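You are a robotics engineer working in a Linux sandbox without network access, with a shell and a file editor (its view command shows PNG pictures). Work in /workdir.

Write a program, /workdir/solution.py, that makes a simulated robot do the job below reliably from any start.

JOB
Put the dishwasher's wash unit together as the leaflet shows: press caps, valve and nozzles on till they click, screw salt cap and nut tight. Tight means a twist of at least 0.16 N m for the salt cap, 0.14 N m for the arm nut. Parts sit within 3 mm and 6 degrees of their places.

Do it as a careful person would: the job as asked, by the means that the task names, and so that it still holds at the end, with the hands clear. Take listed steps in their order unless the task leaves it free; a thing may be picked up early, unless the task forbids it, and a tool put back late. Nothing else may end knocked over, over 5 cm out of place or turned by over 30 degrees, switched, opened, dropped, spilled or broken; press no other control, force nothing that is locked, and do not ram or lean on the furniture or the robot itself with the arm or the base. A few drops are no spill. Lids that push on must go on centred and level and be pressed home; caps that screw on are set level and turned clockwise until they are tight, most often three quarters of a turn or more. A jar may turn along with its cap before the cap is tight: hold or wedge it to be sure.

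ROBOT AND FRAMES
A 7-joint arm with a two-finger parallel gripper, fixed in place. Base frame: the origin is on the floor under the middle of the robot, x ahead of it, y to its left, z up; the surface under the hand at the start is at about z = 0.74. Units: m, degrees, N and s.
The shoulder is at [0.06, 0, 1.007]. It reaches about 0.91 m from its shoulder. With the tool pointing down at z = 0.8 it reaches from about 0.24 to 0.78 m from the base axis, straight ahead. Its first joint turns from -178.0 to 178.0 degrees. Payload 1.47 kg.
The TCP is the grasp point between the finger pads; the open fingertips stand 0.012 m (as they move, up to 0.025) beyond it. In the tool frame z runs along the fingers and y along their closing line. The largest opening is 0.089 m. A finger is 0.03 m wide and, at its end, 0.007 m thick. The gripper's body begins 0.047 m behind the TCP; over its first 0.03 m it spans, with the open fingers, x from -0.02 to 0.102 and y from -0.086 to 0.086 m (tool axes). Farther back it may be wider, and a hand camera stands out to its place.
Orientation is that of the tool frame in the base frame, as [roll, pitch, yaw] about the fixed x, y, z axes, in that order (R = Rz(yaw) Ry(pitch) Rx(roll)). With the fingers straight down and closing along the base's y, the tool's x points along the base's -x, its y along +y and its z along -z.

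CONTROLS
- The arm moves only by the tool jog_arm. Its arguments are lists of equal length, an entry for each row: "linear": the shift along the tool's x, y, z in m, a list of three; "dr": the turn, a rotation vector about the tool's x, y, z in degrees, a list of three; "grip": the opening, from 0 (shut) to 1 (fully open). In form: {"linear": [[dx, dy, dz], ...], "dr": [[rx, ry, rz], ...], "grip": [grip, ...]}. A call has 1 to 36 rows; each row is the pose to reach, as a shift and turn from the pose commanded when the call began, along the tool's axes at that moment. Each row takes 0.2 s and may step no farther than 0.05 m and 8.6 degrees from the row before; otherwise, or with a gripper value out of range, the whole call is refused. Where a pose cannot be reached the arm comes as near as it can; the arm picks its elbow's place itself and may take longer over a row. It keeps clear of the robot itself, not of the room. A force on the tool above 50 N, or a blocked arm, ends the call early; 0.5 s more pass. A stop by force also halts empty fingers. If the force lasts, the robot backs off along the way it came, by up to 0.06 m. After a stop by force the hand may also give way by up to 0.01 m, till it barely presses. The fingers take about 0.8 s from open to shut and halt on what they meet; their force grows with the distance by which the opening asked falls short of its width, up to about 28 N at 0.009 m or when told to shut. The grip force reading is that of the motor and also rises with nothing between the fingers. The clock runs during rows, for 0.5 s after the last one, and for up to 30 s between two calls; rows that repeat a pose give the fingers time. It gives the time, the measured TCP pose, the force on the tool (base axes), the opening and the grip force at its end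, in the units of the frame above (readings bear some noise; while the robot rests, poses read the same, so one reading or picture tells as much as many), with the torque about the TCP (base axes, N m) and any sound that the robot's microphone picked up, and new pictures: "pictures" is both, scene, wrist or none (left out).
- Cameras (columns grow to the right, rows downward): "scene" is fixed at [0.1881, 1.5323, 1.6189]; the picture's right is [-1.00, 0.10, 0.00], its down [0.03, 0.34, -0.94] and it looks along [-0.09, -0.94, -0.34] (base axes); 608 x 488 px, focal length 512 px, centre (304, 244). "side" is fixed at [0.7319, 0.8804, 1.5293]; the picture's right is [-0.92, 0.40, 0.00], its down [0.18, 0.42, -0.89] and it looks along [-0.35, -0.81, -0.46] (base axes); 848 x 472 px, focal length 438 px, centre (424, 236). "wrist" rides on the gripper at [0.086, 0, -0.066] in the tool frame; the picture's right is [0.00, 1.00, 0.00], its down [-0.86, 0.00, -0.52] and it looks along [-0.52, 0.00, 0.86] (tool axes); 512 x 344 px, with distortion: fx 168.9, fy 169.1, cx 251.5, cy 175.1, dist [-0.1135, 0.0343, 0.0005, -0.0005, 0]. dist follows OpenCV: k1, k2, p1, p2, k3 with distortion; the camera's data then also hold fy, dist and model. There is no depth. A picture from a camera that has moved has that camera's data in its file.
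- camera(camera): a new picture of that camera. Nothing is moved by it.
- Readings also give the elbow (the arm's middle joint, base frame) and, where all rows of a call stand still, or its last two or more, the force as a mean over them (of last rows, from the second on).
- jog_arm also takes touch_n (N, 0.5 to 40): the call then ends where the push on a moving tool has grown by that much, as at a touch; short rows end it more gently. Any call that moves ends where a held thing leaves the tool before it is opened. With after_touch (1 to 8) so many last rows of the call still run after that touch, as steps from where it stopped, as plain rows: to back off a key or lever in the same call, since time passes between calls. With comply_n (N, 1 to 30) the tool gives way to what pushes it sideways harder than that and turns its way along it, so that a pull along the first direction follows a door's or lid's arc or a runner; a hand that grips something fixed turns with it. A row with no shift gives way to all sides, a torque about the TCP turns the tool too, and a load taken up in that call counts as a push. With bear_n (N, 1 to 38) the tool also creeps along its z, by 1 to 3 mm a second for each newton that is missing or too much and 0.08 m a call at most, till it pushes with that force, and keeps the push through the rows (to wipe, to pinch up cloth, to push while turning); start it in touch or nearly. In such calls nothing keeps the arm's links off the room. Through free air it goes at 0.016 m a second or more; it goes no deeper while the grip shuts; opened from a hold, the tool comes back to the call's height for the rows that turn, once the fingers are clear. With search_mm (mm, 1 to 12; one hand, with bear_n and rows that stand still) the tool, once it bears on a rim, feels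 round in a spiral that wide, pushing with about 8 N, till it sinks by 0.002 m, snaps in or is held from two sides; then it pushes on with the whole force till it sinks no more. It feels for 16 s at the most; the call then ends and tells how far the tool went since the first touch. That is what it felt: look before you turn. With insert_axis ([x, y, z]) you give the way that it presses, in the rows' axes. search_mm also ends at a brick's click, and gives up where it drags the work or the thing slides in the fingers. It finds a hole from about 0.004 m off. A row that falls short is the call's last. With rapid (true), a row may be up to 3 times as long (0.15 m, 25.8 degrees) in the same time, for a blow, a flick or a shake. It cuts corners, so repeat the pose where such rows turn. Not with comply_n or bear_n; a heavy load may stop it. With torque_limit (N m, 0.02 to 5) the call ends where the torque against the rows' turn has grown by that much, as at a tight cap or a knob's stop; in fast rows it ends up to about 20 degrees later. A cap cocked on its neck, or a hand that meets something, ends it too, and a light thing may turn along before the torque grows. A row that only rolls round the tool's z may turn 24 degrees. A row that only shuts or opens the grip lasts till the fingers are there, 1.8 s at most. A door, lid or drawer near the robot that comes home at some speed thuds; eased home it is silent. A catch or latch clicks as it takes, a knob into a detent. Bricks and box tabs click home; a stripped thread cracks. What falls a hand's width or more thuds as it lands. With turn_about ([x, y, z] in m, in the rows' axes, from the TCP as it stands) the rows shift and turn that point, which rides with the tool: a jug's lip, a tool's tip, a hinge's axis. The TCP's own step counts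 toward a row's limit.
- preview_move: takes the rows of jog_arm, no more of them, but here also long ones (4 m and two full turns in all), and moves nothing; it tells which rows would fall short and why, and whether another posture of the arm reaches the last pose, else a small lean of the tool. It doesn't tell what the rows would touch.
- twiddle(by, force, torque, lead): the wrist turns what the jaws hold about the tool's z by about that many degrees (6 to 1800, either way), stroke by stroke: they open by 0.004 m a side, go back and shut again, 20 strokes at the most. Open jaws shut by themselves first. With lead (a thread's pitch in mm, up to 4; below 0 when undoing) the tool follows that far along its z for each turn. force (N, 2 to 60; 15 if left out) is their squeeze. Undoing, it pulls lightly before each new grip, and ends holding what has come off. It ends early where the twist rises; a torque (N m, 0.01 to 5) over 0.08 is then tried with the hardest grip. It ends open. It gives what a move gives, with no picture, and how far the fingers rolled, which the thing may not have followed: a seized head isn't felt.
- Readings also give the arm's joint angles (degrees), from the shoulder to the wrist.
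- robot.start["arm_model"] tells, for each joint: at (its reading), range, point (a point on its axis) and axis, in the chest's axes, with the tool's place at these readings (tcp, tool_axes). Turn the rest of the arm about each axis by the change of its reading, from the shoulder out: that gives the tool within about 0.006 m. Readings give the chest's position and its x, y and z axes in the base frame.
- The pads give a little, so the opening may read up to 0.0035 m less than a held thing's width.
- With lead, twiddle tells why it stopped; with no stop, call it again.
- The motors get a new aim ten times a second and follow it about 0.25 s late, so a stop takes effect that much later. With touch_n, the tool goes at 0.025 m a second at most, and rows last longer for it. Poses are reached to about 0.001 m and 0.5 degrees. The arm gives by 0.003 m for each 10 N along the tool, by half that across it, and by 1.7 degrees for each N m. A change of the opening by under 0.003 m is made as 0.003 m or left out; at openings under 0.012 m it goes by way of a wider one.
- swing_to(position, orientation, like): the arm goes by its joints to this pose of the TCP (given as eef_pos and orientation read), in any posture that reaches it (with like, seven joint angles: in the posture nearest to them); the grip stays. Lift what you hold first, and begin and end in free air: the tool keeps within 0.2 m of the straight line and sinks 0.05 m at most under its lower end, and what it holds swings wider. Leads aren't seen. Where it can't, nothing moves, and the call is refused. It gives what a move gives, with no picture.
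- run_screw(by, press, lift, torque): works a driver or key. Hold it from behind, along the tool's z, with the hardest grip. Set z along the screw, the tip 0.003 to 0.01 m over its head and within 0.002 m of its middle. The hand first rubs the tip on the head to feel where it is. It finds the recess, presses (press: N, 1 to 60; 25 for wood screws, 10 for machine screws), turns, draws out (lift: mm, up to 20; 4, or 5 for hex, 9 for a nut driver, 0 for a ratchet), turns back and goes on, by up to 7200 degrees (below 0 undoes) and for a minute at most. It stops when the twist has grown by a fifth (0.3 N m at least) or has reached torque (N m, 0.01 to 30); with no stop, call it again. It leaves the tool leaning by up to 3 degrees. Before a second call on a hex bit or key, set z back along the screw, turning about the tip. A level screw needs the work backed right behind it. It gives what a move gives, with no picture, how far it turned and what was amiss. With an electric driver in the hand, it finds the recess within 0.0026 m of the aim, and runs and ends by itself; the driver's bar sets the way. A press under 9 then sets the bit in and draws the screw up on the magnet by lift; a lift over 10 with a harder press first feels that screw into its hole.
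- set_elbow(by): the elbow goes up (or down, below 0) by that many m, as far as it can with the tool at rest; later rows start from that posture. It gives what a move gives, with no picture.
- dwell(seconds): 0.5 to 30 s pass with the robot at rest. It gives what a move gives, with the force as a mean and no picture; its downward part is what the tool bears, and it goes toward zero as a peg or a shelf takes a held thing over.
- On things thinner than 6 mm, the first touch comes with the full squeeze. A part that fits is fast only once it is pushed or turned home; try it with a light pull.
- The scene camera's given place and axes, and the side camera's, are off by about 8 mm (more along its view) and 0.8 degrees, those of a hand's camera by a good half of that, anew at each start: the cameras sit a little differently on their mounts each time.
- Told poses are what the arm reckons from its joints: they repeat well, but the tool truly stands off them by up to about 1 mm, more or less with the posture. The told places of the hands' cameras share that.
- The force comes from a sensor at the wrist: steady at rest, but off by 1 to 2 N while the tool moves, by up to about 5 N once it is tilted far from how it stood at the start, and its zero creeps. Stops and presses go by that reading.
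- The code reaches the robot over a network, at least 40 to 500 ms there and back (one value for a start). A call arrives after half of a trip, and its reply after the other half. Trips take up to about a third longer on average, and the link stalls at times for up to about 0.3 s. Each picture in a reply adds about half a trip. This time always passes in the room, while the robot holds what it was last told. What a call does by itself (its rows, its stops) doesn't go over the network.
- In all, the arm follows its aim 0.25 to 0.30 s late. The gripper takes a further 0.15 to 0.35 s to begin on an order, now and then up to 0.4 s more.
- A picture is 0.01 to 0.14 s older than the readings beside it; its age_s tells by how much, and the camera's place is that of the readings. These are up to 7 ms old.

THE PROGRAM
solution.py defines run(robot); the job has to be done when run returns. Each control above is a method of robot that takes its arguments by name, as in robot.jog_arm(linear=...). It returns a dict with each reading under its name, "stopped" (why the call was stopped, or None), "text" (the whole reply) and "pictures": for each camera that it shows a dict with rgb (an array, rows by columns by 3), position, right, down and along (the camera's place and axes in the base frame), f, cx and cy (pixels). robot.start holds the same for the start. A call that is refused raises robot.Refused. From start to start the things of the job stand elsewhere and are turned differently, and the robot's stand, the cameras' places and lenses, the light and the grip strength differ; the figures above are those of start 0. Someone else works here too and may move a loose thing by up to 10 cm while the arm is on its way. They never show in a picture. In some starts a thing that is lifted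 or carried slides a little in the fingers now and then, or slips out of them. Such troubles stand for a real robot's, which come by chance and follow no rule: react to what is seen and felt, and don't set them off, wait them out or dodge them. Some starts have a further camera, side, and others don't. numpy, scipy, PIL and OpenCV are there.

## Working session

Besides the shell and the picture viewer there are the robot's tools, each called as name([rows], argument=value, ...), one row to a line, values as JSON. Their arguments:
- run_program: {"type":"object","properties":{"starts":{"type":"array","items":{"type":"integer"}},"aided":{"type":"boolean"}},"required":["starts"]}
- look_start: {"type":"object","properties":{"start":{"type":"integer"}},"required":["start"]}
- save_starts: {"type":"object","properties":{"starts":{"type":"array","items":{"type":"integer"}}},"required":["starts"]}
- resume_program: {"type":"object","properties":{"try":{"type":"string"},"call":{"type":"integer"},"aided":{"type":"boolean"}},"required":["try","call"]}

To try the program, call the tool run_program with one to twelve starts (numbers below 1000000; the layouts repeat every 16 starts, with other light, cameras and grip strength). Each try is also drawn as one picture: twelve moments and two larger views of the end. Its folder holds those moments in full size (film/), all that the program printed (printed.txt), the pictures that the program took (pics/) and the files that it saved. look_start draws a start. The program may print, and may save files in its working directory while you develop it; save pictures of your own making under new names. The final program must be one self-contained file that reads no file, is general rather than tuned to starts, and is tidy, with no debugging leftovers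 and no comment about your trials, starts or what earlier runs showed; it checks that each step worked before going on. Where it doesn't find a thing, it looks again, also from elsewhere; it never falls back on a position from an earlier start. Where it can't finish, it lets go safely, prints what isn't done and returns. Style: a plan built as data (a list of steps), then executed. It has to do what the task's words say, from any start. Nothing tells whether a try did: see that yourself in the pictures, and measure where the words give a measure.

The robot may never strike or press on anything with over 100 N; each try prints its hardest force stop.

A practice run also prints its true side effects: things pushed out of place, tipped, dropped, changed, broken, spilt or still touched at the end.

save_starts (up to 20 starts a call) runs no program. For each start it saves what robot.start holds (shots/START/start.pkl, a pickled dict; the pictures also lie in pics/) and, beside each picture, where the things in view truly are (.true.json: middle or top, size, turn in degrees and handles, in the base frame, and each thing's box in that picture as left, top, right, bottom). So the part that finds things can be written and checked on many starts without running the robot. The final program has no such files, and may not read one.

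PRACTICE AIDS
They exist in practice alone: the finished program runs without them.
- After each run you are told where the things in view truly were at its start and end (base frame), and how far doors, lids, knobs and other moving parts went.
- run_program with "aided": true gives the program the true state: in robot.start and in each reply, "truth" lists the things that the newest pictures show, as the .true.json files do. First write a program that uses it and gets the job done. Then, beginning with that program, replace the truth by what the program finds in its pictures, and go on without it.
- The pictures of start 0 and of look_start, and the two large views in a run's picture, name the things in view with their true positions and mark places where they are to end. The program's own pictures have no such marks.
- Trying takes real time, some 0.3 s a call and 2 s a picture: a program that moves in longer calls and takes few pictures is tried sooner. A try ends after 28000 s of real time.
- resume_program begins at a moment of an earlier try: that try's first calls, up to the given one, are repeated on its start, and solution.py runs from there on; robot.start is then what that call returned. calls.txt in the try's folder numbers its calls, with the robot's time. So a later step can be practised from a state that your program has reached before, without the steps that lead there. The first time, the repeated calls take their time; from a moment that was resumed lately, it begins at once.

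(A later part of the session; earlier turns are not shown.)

```bash
cd /workdir; cat src/70_fitting*
```

```text
# --------------------------------------------------------------------------------------------------------- fitting

ATTEMPTS = 5
STIRS = ((0.8, 5), (1.4, 4), (0.7, 7), (2.0, 4), (2.6, 4), (0.7, 12))
SPOTS = [np.zeros(3)] + [r * MM * level(a) for r, count in ((1.3, 4), (2.4, 8)) for a in np.arange(count) * 360 / count]
PUSHES = (12, 19, 26, 32, 38, 43)


class Fitter(Handler):
    """Carries out the plan's steps: sets parts on their seats and makes them fast."""

    @property
    def height(self):
        """The height of the held part's foot over the deck, in mm."""
        return (self.load_pose.p[2] - TABLE_Z) / MM - DECK

    def seat_poses(self, part, step, grasp):
        """The part's poses on its seat over which the arm can also hover."""
        hover = (max(step.entry, step.over) + 13 - step.home) * MM * UP
        return [pose for pose in turns_of(part.kind, self.bench.seat(step))
                if within_reach((pose @ grasp.tool).moved(hover))]

    def seat_tilts(self, part, step):
        """The least tilts of the tool at which the part can be set on its seat."""
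        room = self.bench.room(part)
        for index, tilt in enumerate(TILTS):
            if any(stance(room, self.seat_poses(part, step, grasp), grasp)
                   for _, grasp in grasps_of(part.kind, tilt, part.kind.hold)):
                return TILTS[index:index + 1 + (index > 0)]
        raise Trouble(f"the seat of the {part.name} cannot be reached")

    def choose(self, step):
        """Of the loose parts that suit the step: one that is on its seat already, or else the one with most room."""
        bench = self.bench

        def worth(part):
            if not part.body:
                return -1
            return part.body.gap_to(bench.room(part).points) + (apart(part.top, bench.seat(step).p) < 0.005)

        return max((part for part in bench.loose() if part.name == step.part), key=worth)

    def fetch(self, part, step):
        """Takes hold of the part in a grasp that suits its seat; tells whether it is caught on that seat already."""
        for _ in range(4):
            if not self.pick(part, self.bench.seat(step), self.seat_tilts(part, step), part.kind.hold):
                self.make_room(part)
            elif apart(part.top, self.bench.seat(step).p) > 0.005:
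                return False
            elif self.draw_clear():
                self.put_down(self.bench.free_spot(part))
            else:
                return True
        raise Trouble(f"the {part.name} cannot be taken")

    def hover(self, step):
        """Holds the part over its seat and looks at both; returns the seat as it shows, turned as suits the hand."""
        bench, part = self.bench, self.held
        for _ in range(3):
            place = bench.seat(step).p
            inward = wrap(heading(bench.base.pose.p - place) - azimuth(place))
            liked = 150 if step.pitch else inward if step.on else 0
            seat = stance(bench.room(part), self.seat_poses(part, step, self.grasp), self.grasp, liked)
            if not seat:
                raise Trouble(f"there is no room to fit the {part.name}")
            self.carry_over(seat, (max(step.entry, step.over) + 12 - step.home) * MM)
            picture = self.picture()
            if not self.holds() or abs(self.see_load(picture) - self.shown_at) > 0.0016:
                raise Trouble(f"the {part.name} has slid in the fingers")
            if not self.track_base(picture):
                raise Trouble("the base is not where it was")
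            seen = bench.seat(step)
            if apart(seen.p, seat.p) < 0.005:
                return standing(seen.p, seat.yaw + wrap(seen.yaw - seat.yaw, 180) * bool(part.kind.shape.period))
        raise Trouble(f"the seat of the {part.name} does not stay in its place")

    def set_on(self, step):
        """Fetches the step's part and brings it to rest on its seat, still held; returns it."""
        part = self.in_work = self.choose(step)
        caught = self.fetch(part, step)
        if step.rest < step.entry:
            self.work_in(step, self.load_pose if caught else self.descend(step, self.hover(step)))
        elif not caught:
            self.plug_in(step)
        return part

    def descend(self, step, seat):
        """Lines the part up over its guide, coming from the side both times to even out the joints' play; lowers it."""
        above = self.tool_for(Pose(over_deck(seat.p, step.entry + 2.5), seat.R))
        centred = Pose(at_height(above.p, self.arm.aim.p[2]), above.R)
        rows = [above.moved(0.0015 * level(azimuth(above.p) + 90))] * 2 + [above] * 2
        self.arm.move([centred] + line(centred, rows[0]) + rows[1:3])
        log('   over', (self.load_pose.p - seat.p)[:2] * 1e3, round(self.height, 1))  #dev
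        self.lower(step, rows)
        log('   down', (self.load_pose.p - seat.p)[:2] * 1e3, round(self.height, 1), 'F', self.arm.force)  #dev
        return seat

    def lower(self, step, rows):
        """After these rows, lowers the part till it meets something: slowly at its entry and at its rest."""
        rows = list(rows)
        for height, stride in ((step.entry - 2.5, 0.0008), (step.rest + 3, 0.0045), (step.rest - 5, 0.0012)):
            drop = (rows[-1] @ self.load.pose).p[2] - over_deck(rows[-1].p, height)[2]
            rows += line(rows[-1], rows[-1].moved(-drop * UP), stride) if drop > 0 else []
        if not self.arm.follow(rows, touch_n=3):
            raise Trouble(f"the {self.held.name} met no seat")

    def work_in(self, step, seat):
        """Where the part catches on its way to its rest, stirs it under a light push till it goes on."""
        lowest, stirs = step.entry, list(STIRS)
        while self.height > step.rest + 1.2:
            if self.height < lowest - 0.7:
                seat, lowest, stirs = Pose(self.load_pose.p, seat.R), self.height, list(STIRS)
            if not stirs:
                raise Trouble(f"the {step.part} does not go onto its seat")
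            before = self.height
            self.stir(seat, *stirs.pop(0))
            log('   stirred', len(STIRS) - len(stirs), (self.load_pose.p - self.bench.seat(step).p)[:2] * 1e3, round(self.height, 1), 'F', self.arm.force)  #dev
            if step.rest + 1.2 < self.height < before - 0.7:
                self.arm.bear(1)
                self.lower(step, [self.arm.aim])
                log('   lowered', (self.load_pose.p - self.bench.seat(step).p)[:2] * 1e3, round(self.height, 1), 'F', self.arm.force)  #dev

    def stir(self, seat, radius, push):
        """Bears on the part and moves it round the seat's middle by this radius (mm), twisting it to and fro."""
        arm, room, hand = self.arm, self.bench.room(self.held), hand_shape(self.grasp.width)
        middle = at_height(seat.p, self.load_pose.p[2])
        tool = self.tool_for(Pose(middle, seat.R))
        clear = all(within_reach(pose) and room.clearance(pose, hand) > 0.001
                    for pose in (tool.turned(UP, twist, middle) for twist in (-10, 10)))
        twist = 10 if clear and not self.load.shape.period else 1.2
        rows = [tool.turned(UP, twist * np.sin(k * np.pi / 4), middle)
                .moved(push * give(middle) + radius * MM * min(1, k / 4, (20 - k) / 3) * level(30 * k))
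                for k in range(21)]
        arm.follow(line(arm.aim, rows[0], 0.002) + rows[:1])
        arm.follow(rows[1:], touch_n=6)

    def plug_in(self, step):
        """Feels for the mouth of a push fit, spot by spot, and pushes the part in as far as the fingers' hold allows."""
        arm, clicks = self.arm, self.arm.clicks
        spots = SPOTS
        if dev_miss(self, step): spots = [2.4 * MM * level(np.random.default_rng(int(arm.reply['time'])).uniform(0, 360))] + SPOTS  #dev
        for spot in spots:
            seat = self.hover(step)
            log('   spot', spot[:2] * 1e3, spot @ self.bench.seat(step).R[:, :2] * 1e3)  #dev
            self.descend(step, seat.moved(spot))
            if dev_caught(self, step, seat, clicks) or not self.draw_clear():  #dev
                break
        else:
            raise Trouble(f"the {step.part} does not go onto its seat")
        for push in (16, 21):
            if arm.clicks == clicks:
                arm.bear(push)
                log('   push', push, (self.load_pose.p - seat.p)[:2] * 1e3, 'd', round(step.entry - self.height, 1), 'F', arm.force)  #dev

    def leave(self, part, step):
        """Records the part as fitted, takes the hand away and looks at the result."""
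        part.put(self.bench.seat(step))
        part.step = step
        self.rise()
        self.check(part)

    def lay(self, step):
        part = self.set_on(step)
        self.let_go()
        self.leave(part, step)

    def press(self, step):
        clicks = self.arm.clicks
        part = self.set_on(step)
        self.let_go()
        if self.arm.clicks == clicks:
            self.press_home(part, step)
        self.leave(part, step)

    def press_home(self, part, step):
        """Presses on the part's top with the shut fingers, harder and harder, till it clicks."""
        arm, clicks, axes = self.arm, self.arm.clicks, self.arm.aim.R
        low_edge = 0.013 * axes[:, 0] * (axes[2, 0] > 0.03)
        on_top = Pose(over_deck(part.top, step.home + part.kind.top) + low_edge - fingertip(0) * axes[:, 2], axes)
        arm.move(line(arm.aim, on_top.moved((step.rest - step.home + 6) * MM * UP)))
        arm.set_opening(0)
        if not arm.touch(on_top.moved(-0.005 * UP), 0.0015):
            raise Trouble(f"the {part.name} is not on its seat")
        log('   top met', (arm.pose.p - on_top.p) * 1e3)  #dev
        at_home = arm.pose.p[2] < on_top.p[2] + 0.0007
        for push in PUSHES:
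            if arm.clicks == clicks:
                arm.bear(push)
                log('   press', push, 'F', arm.force, 'at', (arm.pose.p - on_top.p) * 1e3)  #dev
        arm.bear(0)
        if arm.clicks == clicks and not at_home:
            raise Trouble(f"the {part.name} does not click home")

    def screw(self, step):
        part = self.set_on(step)
        needed = 360 * (step.rest - step.home) / step.pitch
        if not self.wind(step, needed + 720 - part.turned):
            raise Trouble(f"the {part.name} does not take its thread")
        if part.turned < needed / 2:
            self.wind(step, -part.turned - 60)
            raise Trouble(f"the {part.name} is cocked on its thread")
        self.tighten(step)
        self.let_go()
        self.leave(part, step)

    def sweep(self, start, axis, stride, most):
        """Rows that turn the hand about the upright axis, clockwise by the stride each, as far as there is room."""
        room, hand, rows = self.bench.room(self.held), hand_shape(self.grasp.width + PLAY), []
        while len(rows) < min(35, most / abs(stride)):
            pose = start.turned(UP, -stride * (len(rows) + 1), axis)
            if not within_reach(pose) or wrist_turn(pose) * np.sign(stride) < -140 or room.clearance(pose, hand) < 0.002:
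                break
            rows.append(pose)
        return rows

    def regrip(self, axis, stride, most):
        """Opens the fingers, turns the hand about the held part's axis, and shuts them again."""
        arm = self.arm
        free = self.tool_for(standing(axis, self.load_pose.yaw))
        arm.follow([free])
        arm.set_opening(self.grasp.width + PLAY)
        arm.move([free] + self.sweep(free, axis, stride, most))
        arm.set_opening(0)
        if not self.holds():
            raise Trouble(f"the {self.held.name} has left its seat")

    def wind(self, step, degrees):
        """Turns the held part clockwise along its thread, stroke by stroke; tells whether a rising twist ended it."""
        arm, part, stride = self.arm, self.held, 8 * np.sign(degrees)
        axis, goal, lead = self.load_pose.p, part.turned + degrees, -step.pitch * MM / 360 * UP
        for _ in range(40):
            began = self.tool_for(standing(axis, self.load_pose.yaw))
            rows = [pose.moved(2 * give(axis) + lead * stride * (k + 1))
                    for k, pose in enumerate(self.sweep(began, axis, stride, abs(goal - part.turned)))]
            stop = rows and arm.follow(rows, torque_limit=0.1 if degrees > 0 else 0.5)
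            turned = wrap(facing_of(began) - facing_of(arm.pose) - 20 * stride) + 20 * stride
            part.turned += turned
            axis = axis + lead * turned + 0.00012 * arm.force * (1, 1, 0)
            log('   stroke', len(rows), round(part.turned), 'F', arm.force, 'T', round(arm.twist, 3), 'axis', (axis - self.bench.seat(step).p) * 1e3, 'h', round(self.height, 1))  #dev
            if stop and degrees > 0 and max(self.nudge(axis) for _ in range(2)) > 0.1:
                return True
            if (goal - part.turned) * np.sign(degrees) < 8:
                break
            self.regrip(axis, -stride, abs(goal - part.turned) + 8)
        return False

    def nudge(self, axis):
        """Turns the held part on by a little; returns the twist that this takes."""
        self.arm.follow([self.arm.aim.turned(UP, -degrees, axis) for degrees in (1.2, 2.4, 2.4)])
        log('   nudge', 'F', self.arm.force, 'T', round(self.arm.twist, 3), round(facing_of(self.arm.pose), 1))  #dev
        return self.arm.twist

    def tighten(self, step):
        """Turns on till the twist, measured against that of the open hand, is safely over the step's torque."""
        arm, axis = self.arm, self.load_pose.p
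        for _ in range(4):
            for _ in range(10):
                if arm.twist < step.torque + 0.07:
                    self.nudge(axis)
            loaded = arm.twist
            self.unload()
            arm.set_opening(self.grasp.width + PLAY)
            log('   tight', round(loaded - arm.twist, 3))  #dev
            if loaded - arm.twist > step.torque + 0.04:
                return
            self.regrip(axis, -8, 32)
        raise Trouble(f"the {step.part} does not get tight")

    def align(self, step):
        """Turns the spray arm, which spins freely, till it lies along the base."""
        arm, bench, part = self.arm, self.bench, self.bench.part(step.part)
        for _ in range(4):
            hub = part.body.pose.p
            facing = azimuth(hub) + wrap(part.body.pose.yaw + 90 - azimuth(hub), 180)
            if not self.track_base(self.view_from(over_deck(hub, 190), facing=facing)):
                raise Trouble("the base is not where it was")
            askew = wrap(part.body.pose.yaw - bench.base.pose.yaw, 180)
            if abs(askew) < 0.8:
                return
            holds = [part.body.pose @ Pose(np.array([x, 0, 5]) * MM - fingertip(0.026) * axes[:, 2], axes)
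                     for x in (-93, 93, -61, 61) for axes in (tool_axes(0), tool_axes(180))]
            options = [(abs(wrist_turn(tool)) / 150 - apart(tool.p, hub) / 0.03, tool) for tool in holds
                       if all(within_reach(pose.moved(0.045 * UP)) for pose in (tool, tool.turned(UP, -askew, hub)))]
            room = Room([bench.base, *filter(None, [bench.leaflet])])
            tool = best_of(options, lambda tool: min(room.clearance(tool.turned(UP, -k * askew, hub), hand_shape(0.044))
                                                     for k in (0, 0.5, 1)))
            if not tool:
                raise Trouble("the spray arm cannot be reached")
            arm.move(self.way_to(tool.moved(0.045 * UP), opening=0.044), 0.044)
            if arm.touch(tool, 0.004, force=4):
                raise Trouble("the fingers met something beside the spray arm")
            arm.set_opening(0)
            arm.follow([tool.turned(UP, -k * askew, hub) for k in np.linspace(0, 1, int(abs(askew) / 2) + 3)], touch_n=8)
            arm.set_opening(0.044)
            self.rise()
            part.put(standing(hub, part.body.pose.yaw - askew))
        raise Trouble("the spray arm does not stay along the base")

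    def inspect(self, step):
        """Looks the finished unit over, and fits anew what has left its place."""
        bench, pictures = self.bench, self.look_over_base()
        for part in bench.fitted():
            blockers, own_step = bench.bodies(part), part.step
            if max(in_view(part.body, picture, blockers) for picture in pictures) > 0.6:
                score = judge(part.body, pictures, IN_PLACE, blockers)[1]
                log('   inspect', part.name, round(score, 2))  #dev
                if score < STILL_THERE:
                    try:
                        self.check(part)
                    except Trouble:
                        self.perform(own_step)
        self.arm.retreat()

    def perform(self, step):
        """Carries the step out; after a mishap, frees the hand, looks anew and tries again."""
        for attempt in range(ATTEMPTS):
            try:
                if attempt:
                    self.recover(step)
                return getattr(self, step.action)(step)
            except Trouble as trouble:
                log('   TROUBLE', trouble)  #dev
                mishap = trouble
        raise mishap

    def recover(self, step):
        self.free_hand()
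        if step.action != "survey":
            self.arm.retreat()
            self.look_over_base()
            if self.in_work and self.in_work.last_seen is not None:
                self.look_again(self.in_work.last_seen)


def run(robot):
    fitter = Fitter(robot)
    for index, step in enumerate(PLAN):
        log('=====', step, step.at)  #dev
        try:
            fitter.perform(step)
        except Trouble as trouble:
            log('   GIVEN UP')  #dev
            if step.part not in ('', 'feed tower', 'bearing ring', 'spray arm', 'arm nut'): fitter.free_hand(); continue  #dev
            print(f"Stopped: {trouble}. Not done: {'; '.join(map(str, PLAN[index:]))}.")
            try:
                fitter.free_hand()
                fitter.arm.retreat()
            except Trouble as trouble:
                print(f"The hand could not be taken clear: {trouble}.")
            return
    print("The wash unit is put together.")
```

```bash
cd /workdir; cat src/20_vision* src/30_arm*
```

```text
# ---------------------------------------------------------------------------------------------------- pictures

@dataclass(eq=False)
class Body:
    shape: Shape
    pose: Pose

    @property
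    def skin(self):
        return self.pose(self.shape.skin)

    def gap_to(self, points):
        return self.shape.distance(self.pose.local(points)).min(initial=1.0)

    def overlaps(self, other):
        near = apart(self.pose.p, other.pose.p) < 0.4
        return near and min(self.gap_to(other.skin), other.gap_to(self.skin)) < -0.0015


def sample(image, uv, how=cv2.INTER_LINEAR):
    """The image's values at these pixels."""
    count = uv.size // 2
    grid = np.zeros((count // 256 + 1, 256, 2), np.float32)
    grid.reshape(-1, 2)[:count] = uv.reshape(-1, 2)
    values = cv2.remap(image, grid, None, how, borderMode=cv2.BORDER_REPLICATE)
    return values.reshape(-1, *image.shape[2:])[:count].reshape(uv.shape[:-1] + image.shape[2:])


def ramp(value, zero, one):
    return np.clip((value - zero) / (one - zero), 0, 1)


HUES = {"blue": (-0.33, 0.47), "yellow": (0.15, -0.72), "orange": (0.52, -0.55), "red": (0.8, -0.08),
        "green": (-0.45, -0.42), "teal": (-0.25, -0.06), "wood": (0.19, -0.25)}
LIGHTNESS = {"white": (0.15, 0.45, 8, 9), "grey": (-0.6, -0.25, 0.45, 0.75), "black": (-9, -8, -0.35, 0.05),
             "paper": (-9, -8, 8, 9)}


def colour_likeness(image, free, colour):
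    """Hues are told by log(R/G) and log(B/G); neutral tones by their lightness against the ground nearby."""
    logs = np.log(image + 8)
    chroma = logs[..., ::2] - logs[..., 1:2]
    strength = np.linalg.norm(chroma, axis=2)

    def hue(name):
        typical = np.array(HUES[name])
        agreement = chroma @ unit(typical) / (strength + 1e-6)
        return ramp(strength / np.linalg.norm(typical), 0.45, 0.75) * ramp(agreement, 0.88, 0.96)

    if colour in HUES:
        return hue(colour).astype(np.float32)
    ground = (np.maximum(hue("teal"), hue("wood")) + 0.01) * free + 1e-6
    light = ndimage.gaussian_filter((logs[..., 2] * ground)[::4, ::4], 6) / ndimage.gaussian_filter(ground[::4, ::4], 6)
    lightness = logs.max(2) - cv2.resize(light, image.shape[1::-1])
    a, b, c, d = LIGHTNESS[colour]
    return (ramp(strength, 0.22, 0.12) * ramp(lightness, a, b) * ramp(lightness, d, c)).astype(np.float32)


@dataclass(frozen=True, eq=False)
class Calibration:
    """The camera's pose against its told one, the steady offset in the tool's told place, and the colour of white."""
    mount: Pose = Pose(np.zeros(3))
    offset: tuple = (0, 0, 0)
    white: tuple = (1, 1, 1)


class Picture:
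    """A picture of the hand camera, with the tool's pose and the part of it that the hand leaves free."""

    def __init__(self, reply, calibration):
        shot = reply["pictures"]["wrist"]
        self.image = cv2.GaussianBlur(shot["rgb"].astype(np.float32), (0, 0), 0.6)
        self.told = Pose(np.array(shot["position"]), np.column_stack([shot["right"], shot["down"], shot["along"]]))
        self.focal = np.array([shot["f"], shot.get("fy", shot["f"])])
        self.centre = np.array([shot["cx"], shot["cy"]]) - 0.5
        self.distortion = shot.get("dist", np.zeros(5))
        self.tool = tool_pose(reply)
        self.opening = reply["grip_width"]
        self.adopt(calibration)

    def adopt(self, calibration):
        self.camera = self.told.moved(calibration.offset) @ calibration.mount
        self.white = calibration.white
        self.maps = {}
        self.free = np.zeros(self.image.shape[:2], np.uint8)
        self.free[4:262, 4:-4] = 1
        tip, inner = fingertip(self.opening), self.opening / 2
        for side in (1, -1):
            finger = [(x, side * y, z) for x in (-0.017, 0.017)
                      for y, z in ((inner - 0.001, tip + 0.002), (inner + 0.010, tip + 0.002),
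                                   (inner - 0.001, tip - 0.04), (inner + 0.018, tip - 0.04))]
            link = [(x, side * y, z) for x in (-0.02, 0.022)
                    for y, z in ((inner - 0.001, tip - 0.036), (inner + 0.034, tip - 0.036),
                                 (0.01, -0.047), (inner + 0.05, -0.047))]
            for corners in (finger, link):
                hull = cv2.convexHull(self.project(self.tool(corners)).astype(np.int32))
                cv2.fillConvexPoly(self.free, hull, 0)

    def project(self, points):
        local = self.camera.local(points)
        depth = np.maximum(local[..., 2], 1e-3)
        x, y = np.clip(local[..., 0] / depth, -4, 4), np.clip(local[..., 1] / depth, -4, 4)
        k1, k2, p1, p2, k3 = self.distortion
        r2 = x * x + y * y
        gain = 1 + r2 * (k1 + r2 * (k2 + r2 * k3))
        bent = np.stack([x * gain + 2 * p1 * x * y + p2 * (r2 + 2 * x * x),
                         y * gain + p1 * (r2 + 2 * y * y) + 2 * p2 * x * y], -1)
        return self.centre + self.focal * bent

    def shows(self, points, blockers=(), margin=0.0015):
        """Which points are in the picture, and hidden neither by the hand nor by the blockers."""
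        shown = sample(self.free, self.project(points), cv2.INTER_NEAREST) > 0
        for other in blockers:
            hidden = other.shape.hides(other.pose.local(self.camera.p), other.pose.local(points).reshape(-1, 3), margin)
            shown &= ~hidden.reshape(shown.shape)
        return shown

    def colours(self, points):
        return sample(self.image, self.project(points))

    def likeness(self, colour):
        """For each pixel, 0 to 1: how well it agrees with the named colour."""
        if colour not in self.maps:
            self.maps[colour] = colour_likeness(self.image / self.white, self.free, colour)
        return self.maps[colour]

    def outline(self, body, blockers=()):
        """The body's edges as they should show here: points, pixels, pixel normals and brightness signs."""
        eye = body.pose.local(self.camera.p)
        points, tangents, signs = body.shape.outline(eye)
        placed = body.pose(points)
        shown = self.shows(placed, blockers) & ~body.shape.hides(eye, points, -0.0003)
        placed, tangents = placed[shown], tangents[shown] @ body.pose.R.T
        pixels = self.project(placed)
        along = unit(self.project(placed + 1e-4 * tangents) - pixels)
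        return placed, pixels, np.c_[along[:, 1], -along[:, 0]], signs[shown]

    def edge_offsets(self, pixels, normals, signs, reach):
        """How far along each normal the best edge lies (pixels), and how strong it is."""
        steps = np.arange(-reach - 1, reach + 1.01, 0.25)
        line = pixels[:, None] + steps[None, :, None] * normals[:, None]
        across = normals[:, None, ::-1] * [0.8, -0.8]
        profile = sum(sample(self.image, line + k * across, cv2.INTER_CUBIC) for k in (-1, 0, 1)) / 3
        strength = edge_strength(profile[:, 4:] - profile[:, :-4], signs[:, None])
        steps = steps[2:-2]
        before, here, after = strength[:, :-2], strength[:, 1:-1], strength[:, 2:]
        peaks = np.where((here >= before) & (here > after), here, 0)
        best = (peaks * np.exp(-(steps[1:-1] / reach) ** 2)).argmax(1)
        rows = np.arange(len(best))
        a, b, c = before[rows, best], here[rows, best], after[rows, best]
        return steps[best + 1] + 0.125 * np.clip((a - c) / (a - 2 * b + c - 1e-6), -1, 1), peaks[rows, best]


def edge_strength(slope, signs):
    return np.where(signs == 0, np.sqrt((slope ** 2).mean(-1)), slope.mean(-1) * signs)


def tool_pose(reply):
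    return Pose(np.array(reply["eef_pos"], float),
                Rotation.from_euler("xyz", reply["orientation"], degrees=True).as_matrix())


# ---------------------------------------------------------------------------------------------- fitting outlines

WEAKEST_EDGE = 3.0
EDGE_NOISE = 0.5
LOOSE, FIXED = 1.0, 1e-5


def edge_equations(picture, body, blockers, reach):
    """Weighted equations on the shift of the body's edge points: points, gradients, misses; and the counts."""
    points, pixels, normals, signs = picture.outline(body, blockers)
    if len(points) == 0:
        return points, points, np.zeros(0), np.zeros(2)
    offsets, strength = picture.edge_offsets(pixels, normals, signs, reach)
    gradients = np.column_stack([((picture.project(points + 1e-5 * axis) - pixels) * normals).sum(1) / 1e-5
                                 for axis in np.eye(3)])
    trust = np.clip(strength / WEAKEST_EDGE - 0.7, 0, 1) / (1 + (offsets / (0.35 * reach)) ** 2)
    weight = np.sqrt(trust) / EDGE_NOISE
    matched = (strength > WEAKEST_EDGE) & (abs(offsets) < 0.9)
    return points, gradients * weight[:, None], offsets * weight, np.array([matched.sum(), len(points)])


def fit(body, pictures, spread, blockers=(), axes=np.eye(3), reaches=(4, 3, 2, 1.5, 1.5)):
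    """Moves the body onto its edges. spread tells how far it may shift along the axes and turn about them.

    Returns the body, the share of its edge points that match, and their number."""
    start, twist = body.pose, np.zeros(6)
    both = np.kron(np.eye(2), axes)
    prior = both @ np.diag(1 / np.asarray(spread, float) ** 2) @ both.T
    counts = np.zeros(2)
    for reach in reaches:
        normal, right, counts = prior.copy(), -prior @ twist, np.zeros(2)
        for picture in pictures:
            points, gradients, misses, count = edge_equations(picture, body, blockers, reach)
            rows = np.c_[gradients, np.cross(points - body.pose.p, gradients)]
            normal += rows.T @ rows
            right += rows.T @ misses
            counts += count
        twist += np.linalg.solve(normal, right)
        body = Body(body.shape, start.nudged(twist))
    return body, counts[0] / max(counts[1], 1), int(counts[1])


def likeliest(body, picture, poses, blockers=()):
    """The body at the one of these nearby poses at which most of its edges show."""
    points, _, normals, signs = picture.outline(body, blockers)
    if len(points) == 0:
        return body
    pixels = picture.project(np.array([pose(body.pose.local(points)) for pose in poses]))
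    slope = sample(picture.image, pixels + normals / 2) - sample(picture.image, pixels - normals / 2)
    votes = np.sqrt(np.clip(edge_strength(slope, signs), 0, 10 * WEAKEST_EDGE)).sum(1)
    return Body(body.shape, poses[votes.argmax()])


def locate(body, picture, blockers, rise=0.0007):
    """Fits a body that stands within a few millimetres of its pose; returns it and the share of matching edges."""
    steps = np.arange(-0.004, 0.0041, 0.0004)
    body = likeliest(body, picture, [body.pose.moved((x, y, 0)) for x in steps for y in steps], blockers)
    reaches = (4, 3, 2, 1.5, 1.5) if body.shape.period else (1.5, 1.5, 1.5)
    return fit(body, [picture], (0.01, 0.01, rise, FIXED, FIXED, 0.1), blockers, reaches=reaches)[:2]


def reading_offset(pictures):
    """The part of the gap between the told places of tool and camera that does not turn with the tool."""
    rows = [np.c_[picture.tool.R, np.eye(3)] for picture in pictures] + [np.c_[np.zeros((3, 3)), 0.3 * np.eye(3)]]
    gaps = [picture.tool.p - picture.told.p for picture in pictures] + [np.zeros(3)]
    return np.linalg.lstsq(np.vstack(rows), np.concatenate(gaps), rcond=None)[0][3:]


def calibrate(base, pictures, mount):
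    """Fits the base's place on the table together with the camera's mount, from pictures at several wrist turns.

    The base's grey deck is the measure of white. Returns the base, the calibration and the share of matching edges."""
    offset = reading_offset(pictures)
    prior = np.diag(1 / np.array([LOOSE, LOOSE, 0.0003, FIXED, FIXED, LOOSE] + [0.01] * 3 + [0.02] * 3) ** 2)
    start, twist = base.pose, np.zeros(12)
    for reach in (9, 7, 5, 4, 3, 2, 2, 1.5, 1.5):
        normal, right, counts = prior.copy(), -prior @ twist, np.zeros(2)
        for picture in pictures:
            picture.adopt(Calibration(mount.nudged(twist[6:]), offset))
            points, gradients, misses, count = edge_equations(picture, base, (), reach)
            axes = picture.told.R
            rows = np.c_[gradients, np.cross(points - base.pose.p, gradients),
                         -gradients @ axes, -np.cross(points - picture.camera.p, gradients) @ axes]
            normal += rows.T @ rows
            right += rows.T @ misses
            counts += count
        twist += np.linalg.solve(normal, right)
        base = Body(base.shape, start.nudged(twist[:6]))
    face = base.pose(base.shape.face)
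    white = np.median(np.vstack([picture.colours(face)[picture.shows(face)] for picture in pictures]), axis=0)
    tool_z = pictures[0].told.R.T @ pictures[0].tool.R[:, 2]
    calibration = Calibration(mount.nudged(twist[6:]).moved((base.pose.p[2] - TABLE_Z) * tool_z), offset,
                              white / white.mean())
    for picture in pictures:
        picture.adopt(calibration)
    return standing(at_height(base.pose.p, TABLE_Z), base.pose.yaw), calibration, counts[0] / max(counts[1], 1)


# ------------------------------------------------------------------------------------------------ finding things

def templates(shape, rest, height, cell):
    """For each turn of the thing as it rests: kernels for its colour and for the run of its edges near this height."""
    points, tangents, _ = shape.outline(rest.local(10 * UP))
    points, tangents = rest(points), tangents @ rest.R.T
    near = (abs(points[:, 2] - height) < 0.016) & (abs(tangents[:, 2]) < 0.9)
    points, tangents, face = points[near], tangents[near], rest(shape.face)
    runs = np.arctan2(tangents[:, 1], tangents[:, 0])
    size = np.linalg.norm(points[:, :2], axis=1).max()
    half = int(size / cell) + 3
    period = shape.period or 360 * (45 < rest.lean < 135)

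    def kernel(at, values):
        cells = np.rint(at[:, :2] / cell).astype(int).clip(-half, half) + half
        grid = np.zeros((2 * half + 1,) * 2, np.float32)
        np.add.at(grid, (cells[:, 1], cells[:, 0]), values / len(at))
        return grid

    for yaw in np.arange(0, period, min(20, np.degrees(2.5 * cell / size))) if period else [0]:
        R, doubled = turn(UP, yaw), 2 * (runs + np.radians(yaw))
        yield yaw, [kernel(face @ R.T, 1), *(kernel(points @ R.T, w) for w in (1, np.cos(doubled), np.sin(doubled)))]


def candidates(shape, rest, pictures, middle, radius, floor, blockers, cell, count):
    """The likeliest poses of a thing that rests on this floor, from the pictures laid over one another at its top."""
    height = float(np.median(rest(shape.face)[:, 2]))
    steps = np.arange(-radius, radius, cell)
    grid = np.stack([*np.meshgrid(middle[0] + steps, middle[1] + steps), np.full((len(steps),) * 2, floor + height)], -1)
    colour, along, aslant, total = np.zeros((4, *grid.shape[:2]), np.float32)
    for picture in pictures:
        rays = grid - picture.camera.p
        weight = (rays[..., 2] / (rays ** 2).sum(-1)) ** 2 * (np.hypot(rays[..., 0], rays[..., 1]) < -1.7 * rays[..., 2])
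        weight[weight > 0] *= picture.shows(grid[weight > 0], blockers)
        pixels = picture.project(grid)
        view = cv2.GaussianBlur(np.log(sample(picture.image, pixels) + 20), (0, 0), 0.7)
        gx, gy = (cv2.Sobel(view, cv2.CV_32F, *order, scale=1 / 8) for order in ((1, 0), (0, 1)))
        energy = (gx ** 2 + gy ** 2).mean(2) + 0.02 ** 2
        colour += weight * sample(picture.likeness(shape.colour), pixels)
        along += weight * (gy ** 2 - gx ** 2).mean(2) / energy
        aslant += weight * -2 * (gx * gy).mean(2) / energy
        total += weight
    seen = (total > 0).astype(np.float32)
    colour, along, aslant = (layer / (total + 1e-6) for layer in (colour, along, aslant))
    best, best_yaw = np.zeros((2, *seen.shape))
    for yaw, (face, edge, cosine, sine) in templates(shape, rest, height, cell):
        edges = cv2.filter2D(along, -1, cosine) + cv2.filter2D(aslant, -1, sine)
        score = np.maximum(edges, 0) * cv2.filter2D(colour, -1, face) / np.maximum(cv2.filter2D(seen, -1, edge), 0.6)
        best_yaw[score > best] = yaw
        best = np.maximum(best, score)
    peaks = np.argwhere((best == ndimage.maximum_filter(best, 9)) & (best > 0.04))
    peaks = sorted(map(tuple, peaks), key=lambda at: -best[at])[:count]
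    return [standing(at_height(grid[at], floor), best_yaw[at]) @ rest for at in peaks]


def colour_share(body, pictures, blockers=(), points=None):
    """How much of the body's colour shows at its face, or at other points of its frame."""
    points = body.pose(body.shape.face if points is None else points)
    values = [sample(p.likeness(body.shape.colour), p.project(points))[p.shows(points, blockers)] for p in pictures]
    values = np.concatenate(values)
    return float(values.mean()) if len(values) else 0.0


def best_views(body, pictures, blockers, count=4):
    """The pictures that show the body best."""
    face = body.pose(body.shape.face)

    def worth(picture):
        ray = face.mean(0) - picture.camera.p
        return picture.shows(face, blockers).mean() * (ray[2] / (ray @ ray)) ** 2

    ranked = sorted(pictures, key=worth, reverse=True)
    return [p for p in ranked[:count] if worth(p) >= 0.2 * worth(ranked[0])]


def judge(body, pictures, spread, blockers):
    """Fits the body; returns it and a score from 0 to 1 for how well its edges and its colour agree."""
    pictures = best_views(body, pictures, blockers)
    body, edges, count = fit(body, pictures, spread, blockers)
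    score = edges * colour_share(body, pictures, blockers) ** 0.5 * min(1, count / 20)
    if body.shape.ground is not None and body.pose.p[2] < TABLE_Z + 0.02:
        score *= 1 - 0.6 * colour_share(body, pictures, [body, *blockers], body.shape.ground) ** 2
    return body, score


def search(shape, pictures, middle, radius, blockers=(), rest=Pose(np.zeros(3)), floor=TABLE_Z + 0.002, cell=0.0015,
           count=4):
    """The places where a thing of this shape may be, as (score, body), the best first."""
    spread = [0.01, 0.01, 0.002, FIXED, FIXED, 0.1]
    found = [judge(Body(shape, pose), pictures, spread, blockers)[::-1]
             for pose in candidates(shape, rest, pictures, middle, radius, floor, blockers, cell, count)]
    return sorted(found, key=lambda entry: -entry[0])



# ------------------------------------------------------------------------------------------------------- the arm

class Trouble(Exception):
    """A step did not go as it should; it may be tried again."""


def tool_axes(facing, tilt=0.0):
    """The fingers point down and lean by the tilt toward the camera's side, which has the heading facing."""
    return turn(UP, facing) @ np.diag([1.0, -1.0, -1.0]) @ turn([0, 1, 0], tilt)


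def facing_of(pose):
    return heading(pose.R[:, 1]) + 90


def wrist_turn(pose):
    return wrap(facing_of(pose) - azimuth(pose.p))


def overreach(pose):
    """How much too far the wrist joint would be from the shoulder."""
    axis = pose.R[:, 2]
    wrist = pose.p - 0.247 * axis - SHOULDER
    along = wrist @ axis
    return np.hypot(along, np.linalg.norm(wrist - along * axis) - 0.076) - 0.640


def within_reach(pose):
    return overreach(pose) <= 0 and apart(pose.p, SHOULDER) > 0.22 and abs(wrist_turn(pose)) <= 152


def drawn_in(pose):
    """The pose, moved toward the robot as far as the arm's reach demands."""
    for _ in range(8):
        pose = pose.moved(-max(overreach(pose), 0) * level(azimuth(pose.p)))
    return pose


def give(point):
    """How far the aim has to lead the tool for each newton of downward push; the arm yields upward and outward."""
    return -0.00053 * UP - 0.0002 * level(azimuth(point))


def arc(start, goal):
    """Poses on a way round the robot that never takes the wrist through its end stop."""
    def numbers(pose):
        lean = Rotation.from_matrix(tool_axes(facing_of(pose)).T @ pose.R).as_rotvec()
        return np.array([wrap(azimuth(pose.p) - azimuth(start.p)), apart(pose.p, SHOULDER), pose.p[2],
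                         wrist_turn(pose), *lean])

    first, last = numbers(start), numbers(goal)
    swing, _, _, roll, *lean = last - first
    spin = np.hypot(swing + roll, np.degrees(np.linalg.norm(lean)))
    count = int(max(np.linalg.norm(goal.p - start.p) / 0.038, spin / 8.2, abs(roll) / 10)) + 1
    poses = []
    for swing, radius, z, roll, *lean in np.linspace(first, last, count + 1)[1:]:
        bearing = azimuth(start.p) + swing
        poses.append(Pose(at_height(SHOULDER + radius * level(bearing), z),
                          tool_axes(bearing + roll) @ Rotation.from_rotvec(lean).as_matrix()))
    return poses


def twist_between(a, b):
    """The shift (m) and the turn (degrees) from pose a to pose b, in a's axes."""
    return a.local(b.p), Rotation.from_matrix(a.R.T @ b.R).as_rotvec(degrees=True)


def steps_between(a, b, stride, spin_stride):
    shift, spin = twist_between(a, b)
    return int(np.ceil(max(np.linalg.norm(shift) / stride, np.linalg.norm(spin) / spin_stride, 1e-6)))


def line(start, goal, stride=0.02, spin_stride=8.0):
    """Poses on the straight way from start to goal."""
    shift, spin = twist_between(start, goal)
    count = steps_between(start, goal, stride, spin_stride)
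    return [start @ Pose(k * shift, turn(spin, k)) for k in np.arange(1, count + 1) / count]


def upward(pose, height, stride=0.015):
    """Poses on the way straight up, as far as the arm's reach allows."""
    return [drawn_in(pose) for pose in line(pose, pose.moved(height * UP), stride)]


def hand_shape(*openings):
    """The fingers at these openings, their links, the gripper's body with its camera, and the wrist; tool frame."""
    fingers = []
    for opening in set(openings):
        tip, inner = fingertip(opening) / MM, opening / 2 / MM
        fingers += [block(width, thickness, z0, z1, 0, side * (inner + thickness / 2)) for side in (1, -1)
                    for width, thickness, z0, z1 in ((30, 8, tip - 16, tip), (30, 14, tip - 36, tip - 16),
                                                     (42, 34, -47, tip - 36))]
    return Shape(blocks=(*fingers, block(126, 176, -77, -45, 41), block(180, 180, -130, -77, 28),
                         block(140, 140, -330, -130)))


class Arm:
    """The robot's controls in terms of poses in the base frame."""

    def __init__(self, robot):
        self.robot = robot
        self.reply = robot.start
        self.grip = 1.0
        self.clicks = 0
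        self.aim = self.pose
        self.settle()

    @property
    def pose(self):
        return tool_pose(self.reply)

    @property
    def opening(self):
        return self.reply["grip_width"]

    @property
    def force(self):
        return np.array(self.reply.get("mean force", self.reply["wrist_force"])) - self.unloaded[0]

    @property
    def twist(self):
        """The torque that resists a clockwise turn."""
        return self.reply["wrist_torque"][2] - self.unloaded[1]

    def settle(self):
        """At rest in free air: brings the aim to the measured pose, but for the joints' play, and zeroes the loads."""
        shift, spin = twist_between(self.pose, self.aim)
        self.aim = self.pose @ Pose(np.clip(0.4 * shift, -0.0003, 0.0003), turn(np.clip(0.4 * spin, -0.1, 0.1), 1))
        self.unloaded = (np.array(self.reply.get("mean force", self.reply["wrist_force"]), float),
                         self.reply["wrist_torque"][2])

    def order(self, control, **arguments):
        try:
            self.reply = control(**arguments)
        except self.robot.Refused as refusal:
            raise Trouble(f"the robot refused a move ({refusal})")
        self.clicks += bool(re.search(r"heard:.*(snap|click)", self.reply["text"]))

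    def follow(self, poses, opening=None, **options):
        """Goes through the poses, a row each; returns why it was stopped, or None."""
        if opening is not None:
            self.grip = float(np.clip(opening / FULL_OPENING, 0, 1))
        poses = [pose for a, b in zip([self.aim, *poses], poses) for pose in line(a, b, 0.048, 8.5)]
        for first in range(0, len(poses), 36):
            rows = poses[first:first + 36]
            shifts, spins = zip(*(twist_between(self.aim, pose) for pose in rows))
            self.order(self.robot.jog_arm, linear=np.array(shifts).tolist(), dr=np.array(spins).tolist(),
                       grip=[self.grip] * len(rows), **options)
            stop = self.reply["stopped"]
            self.aim = self.aim_after(stop, [self.aim, *rows]) if stop else rows[-1]
            if stop and "left the tool" in stop:
                raise Trouble("the part slipped out of the fingers")
            if stop:
                return stop

    def aim_after(self, stop, rows):
        """A touch leaves the commanded pose on the line of its row; other stops leave it at the measured pose."""
        row = re.search(r"row (\d+).*on the row's line", stop)
        if not row:
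            return self.pose
        a, b = rows[int(row[1]) - 1], rows[int(row[1])]
        way = unit(b.p - a.p)
        return Pose(a.p + way * ((self.pose.p - a.p) @ way), self.pose.R)

    def move(self, poses, opening=None):
        """Goes through the poses in free air and comes to rest."""
        stop = self.follow(poses + poses[-1:], opening)
        shift, spin = twist_between(self.aim, self.pose)
        self.settle()
        if stop or np.linalg.norm(shift) > 0.007 or np.linalg.norm(spin) > 2.5:
            raise Trouble(f"the arm did not get there ({stop or 'it fell short'})")

    def touch(self, goal, stride, force=3):
        """Goes straight toward the goal; tells whether something was met on the way."""
        return bool(self.follow(line(self.aim, goal, stride), touch_n=force))

    def bear(self, push):
        """Bears down with about this force, and eases what pushes sideways."""
        goal = self.aim.moved((push - self.force[2]) * give(self.aim.p) + 0.00015 * self.force * (1, 1, 0))
        return self.follow(line(self.aim, goal, 0.002) + [goal] * 2)

    def set_opening(self, opening):
        self.follow([self.aim], opening)

    def retreat(self):
        """Rises high over the table and swings to the plain posture: elbow up, wrist in the middle of its range."""
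        self.follow(upward(self.aim, 1.12 - self.aim.p[2], 0.035))
        bearing = float(np.clip(azimuth(self.pose.p), -150, 150))
        position = at_height(SHOULDER + 0.4 * level(bearing), 1.12)
        orientation = Rotation.from_matrix(tool_axes(bearing)).as_euler("xyz", degrees=True)
        self.order(self.robot.swing_to, position=position.tolist(), orientation=orientation.tolist(),
                   like=[bearing, 0, 0, 100, 0, 80, 0])
        self.aim = self.pose
        self.settle()

    def shoot(self):
        """The latest readings with a new picture of the hand camera."""
        return {**self.reply, "pictures": self.robot.camera(camera="wrist")["pictures"]}
```

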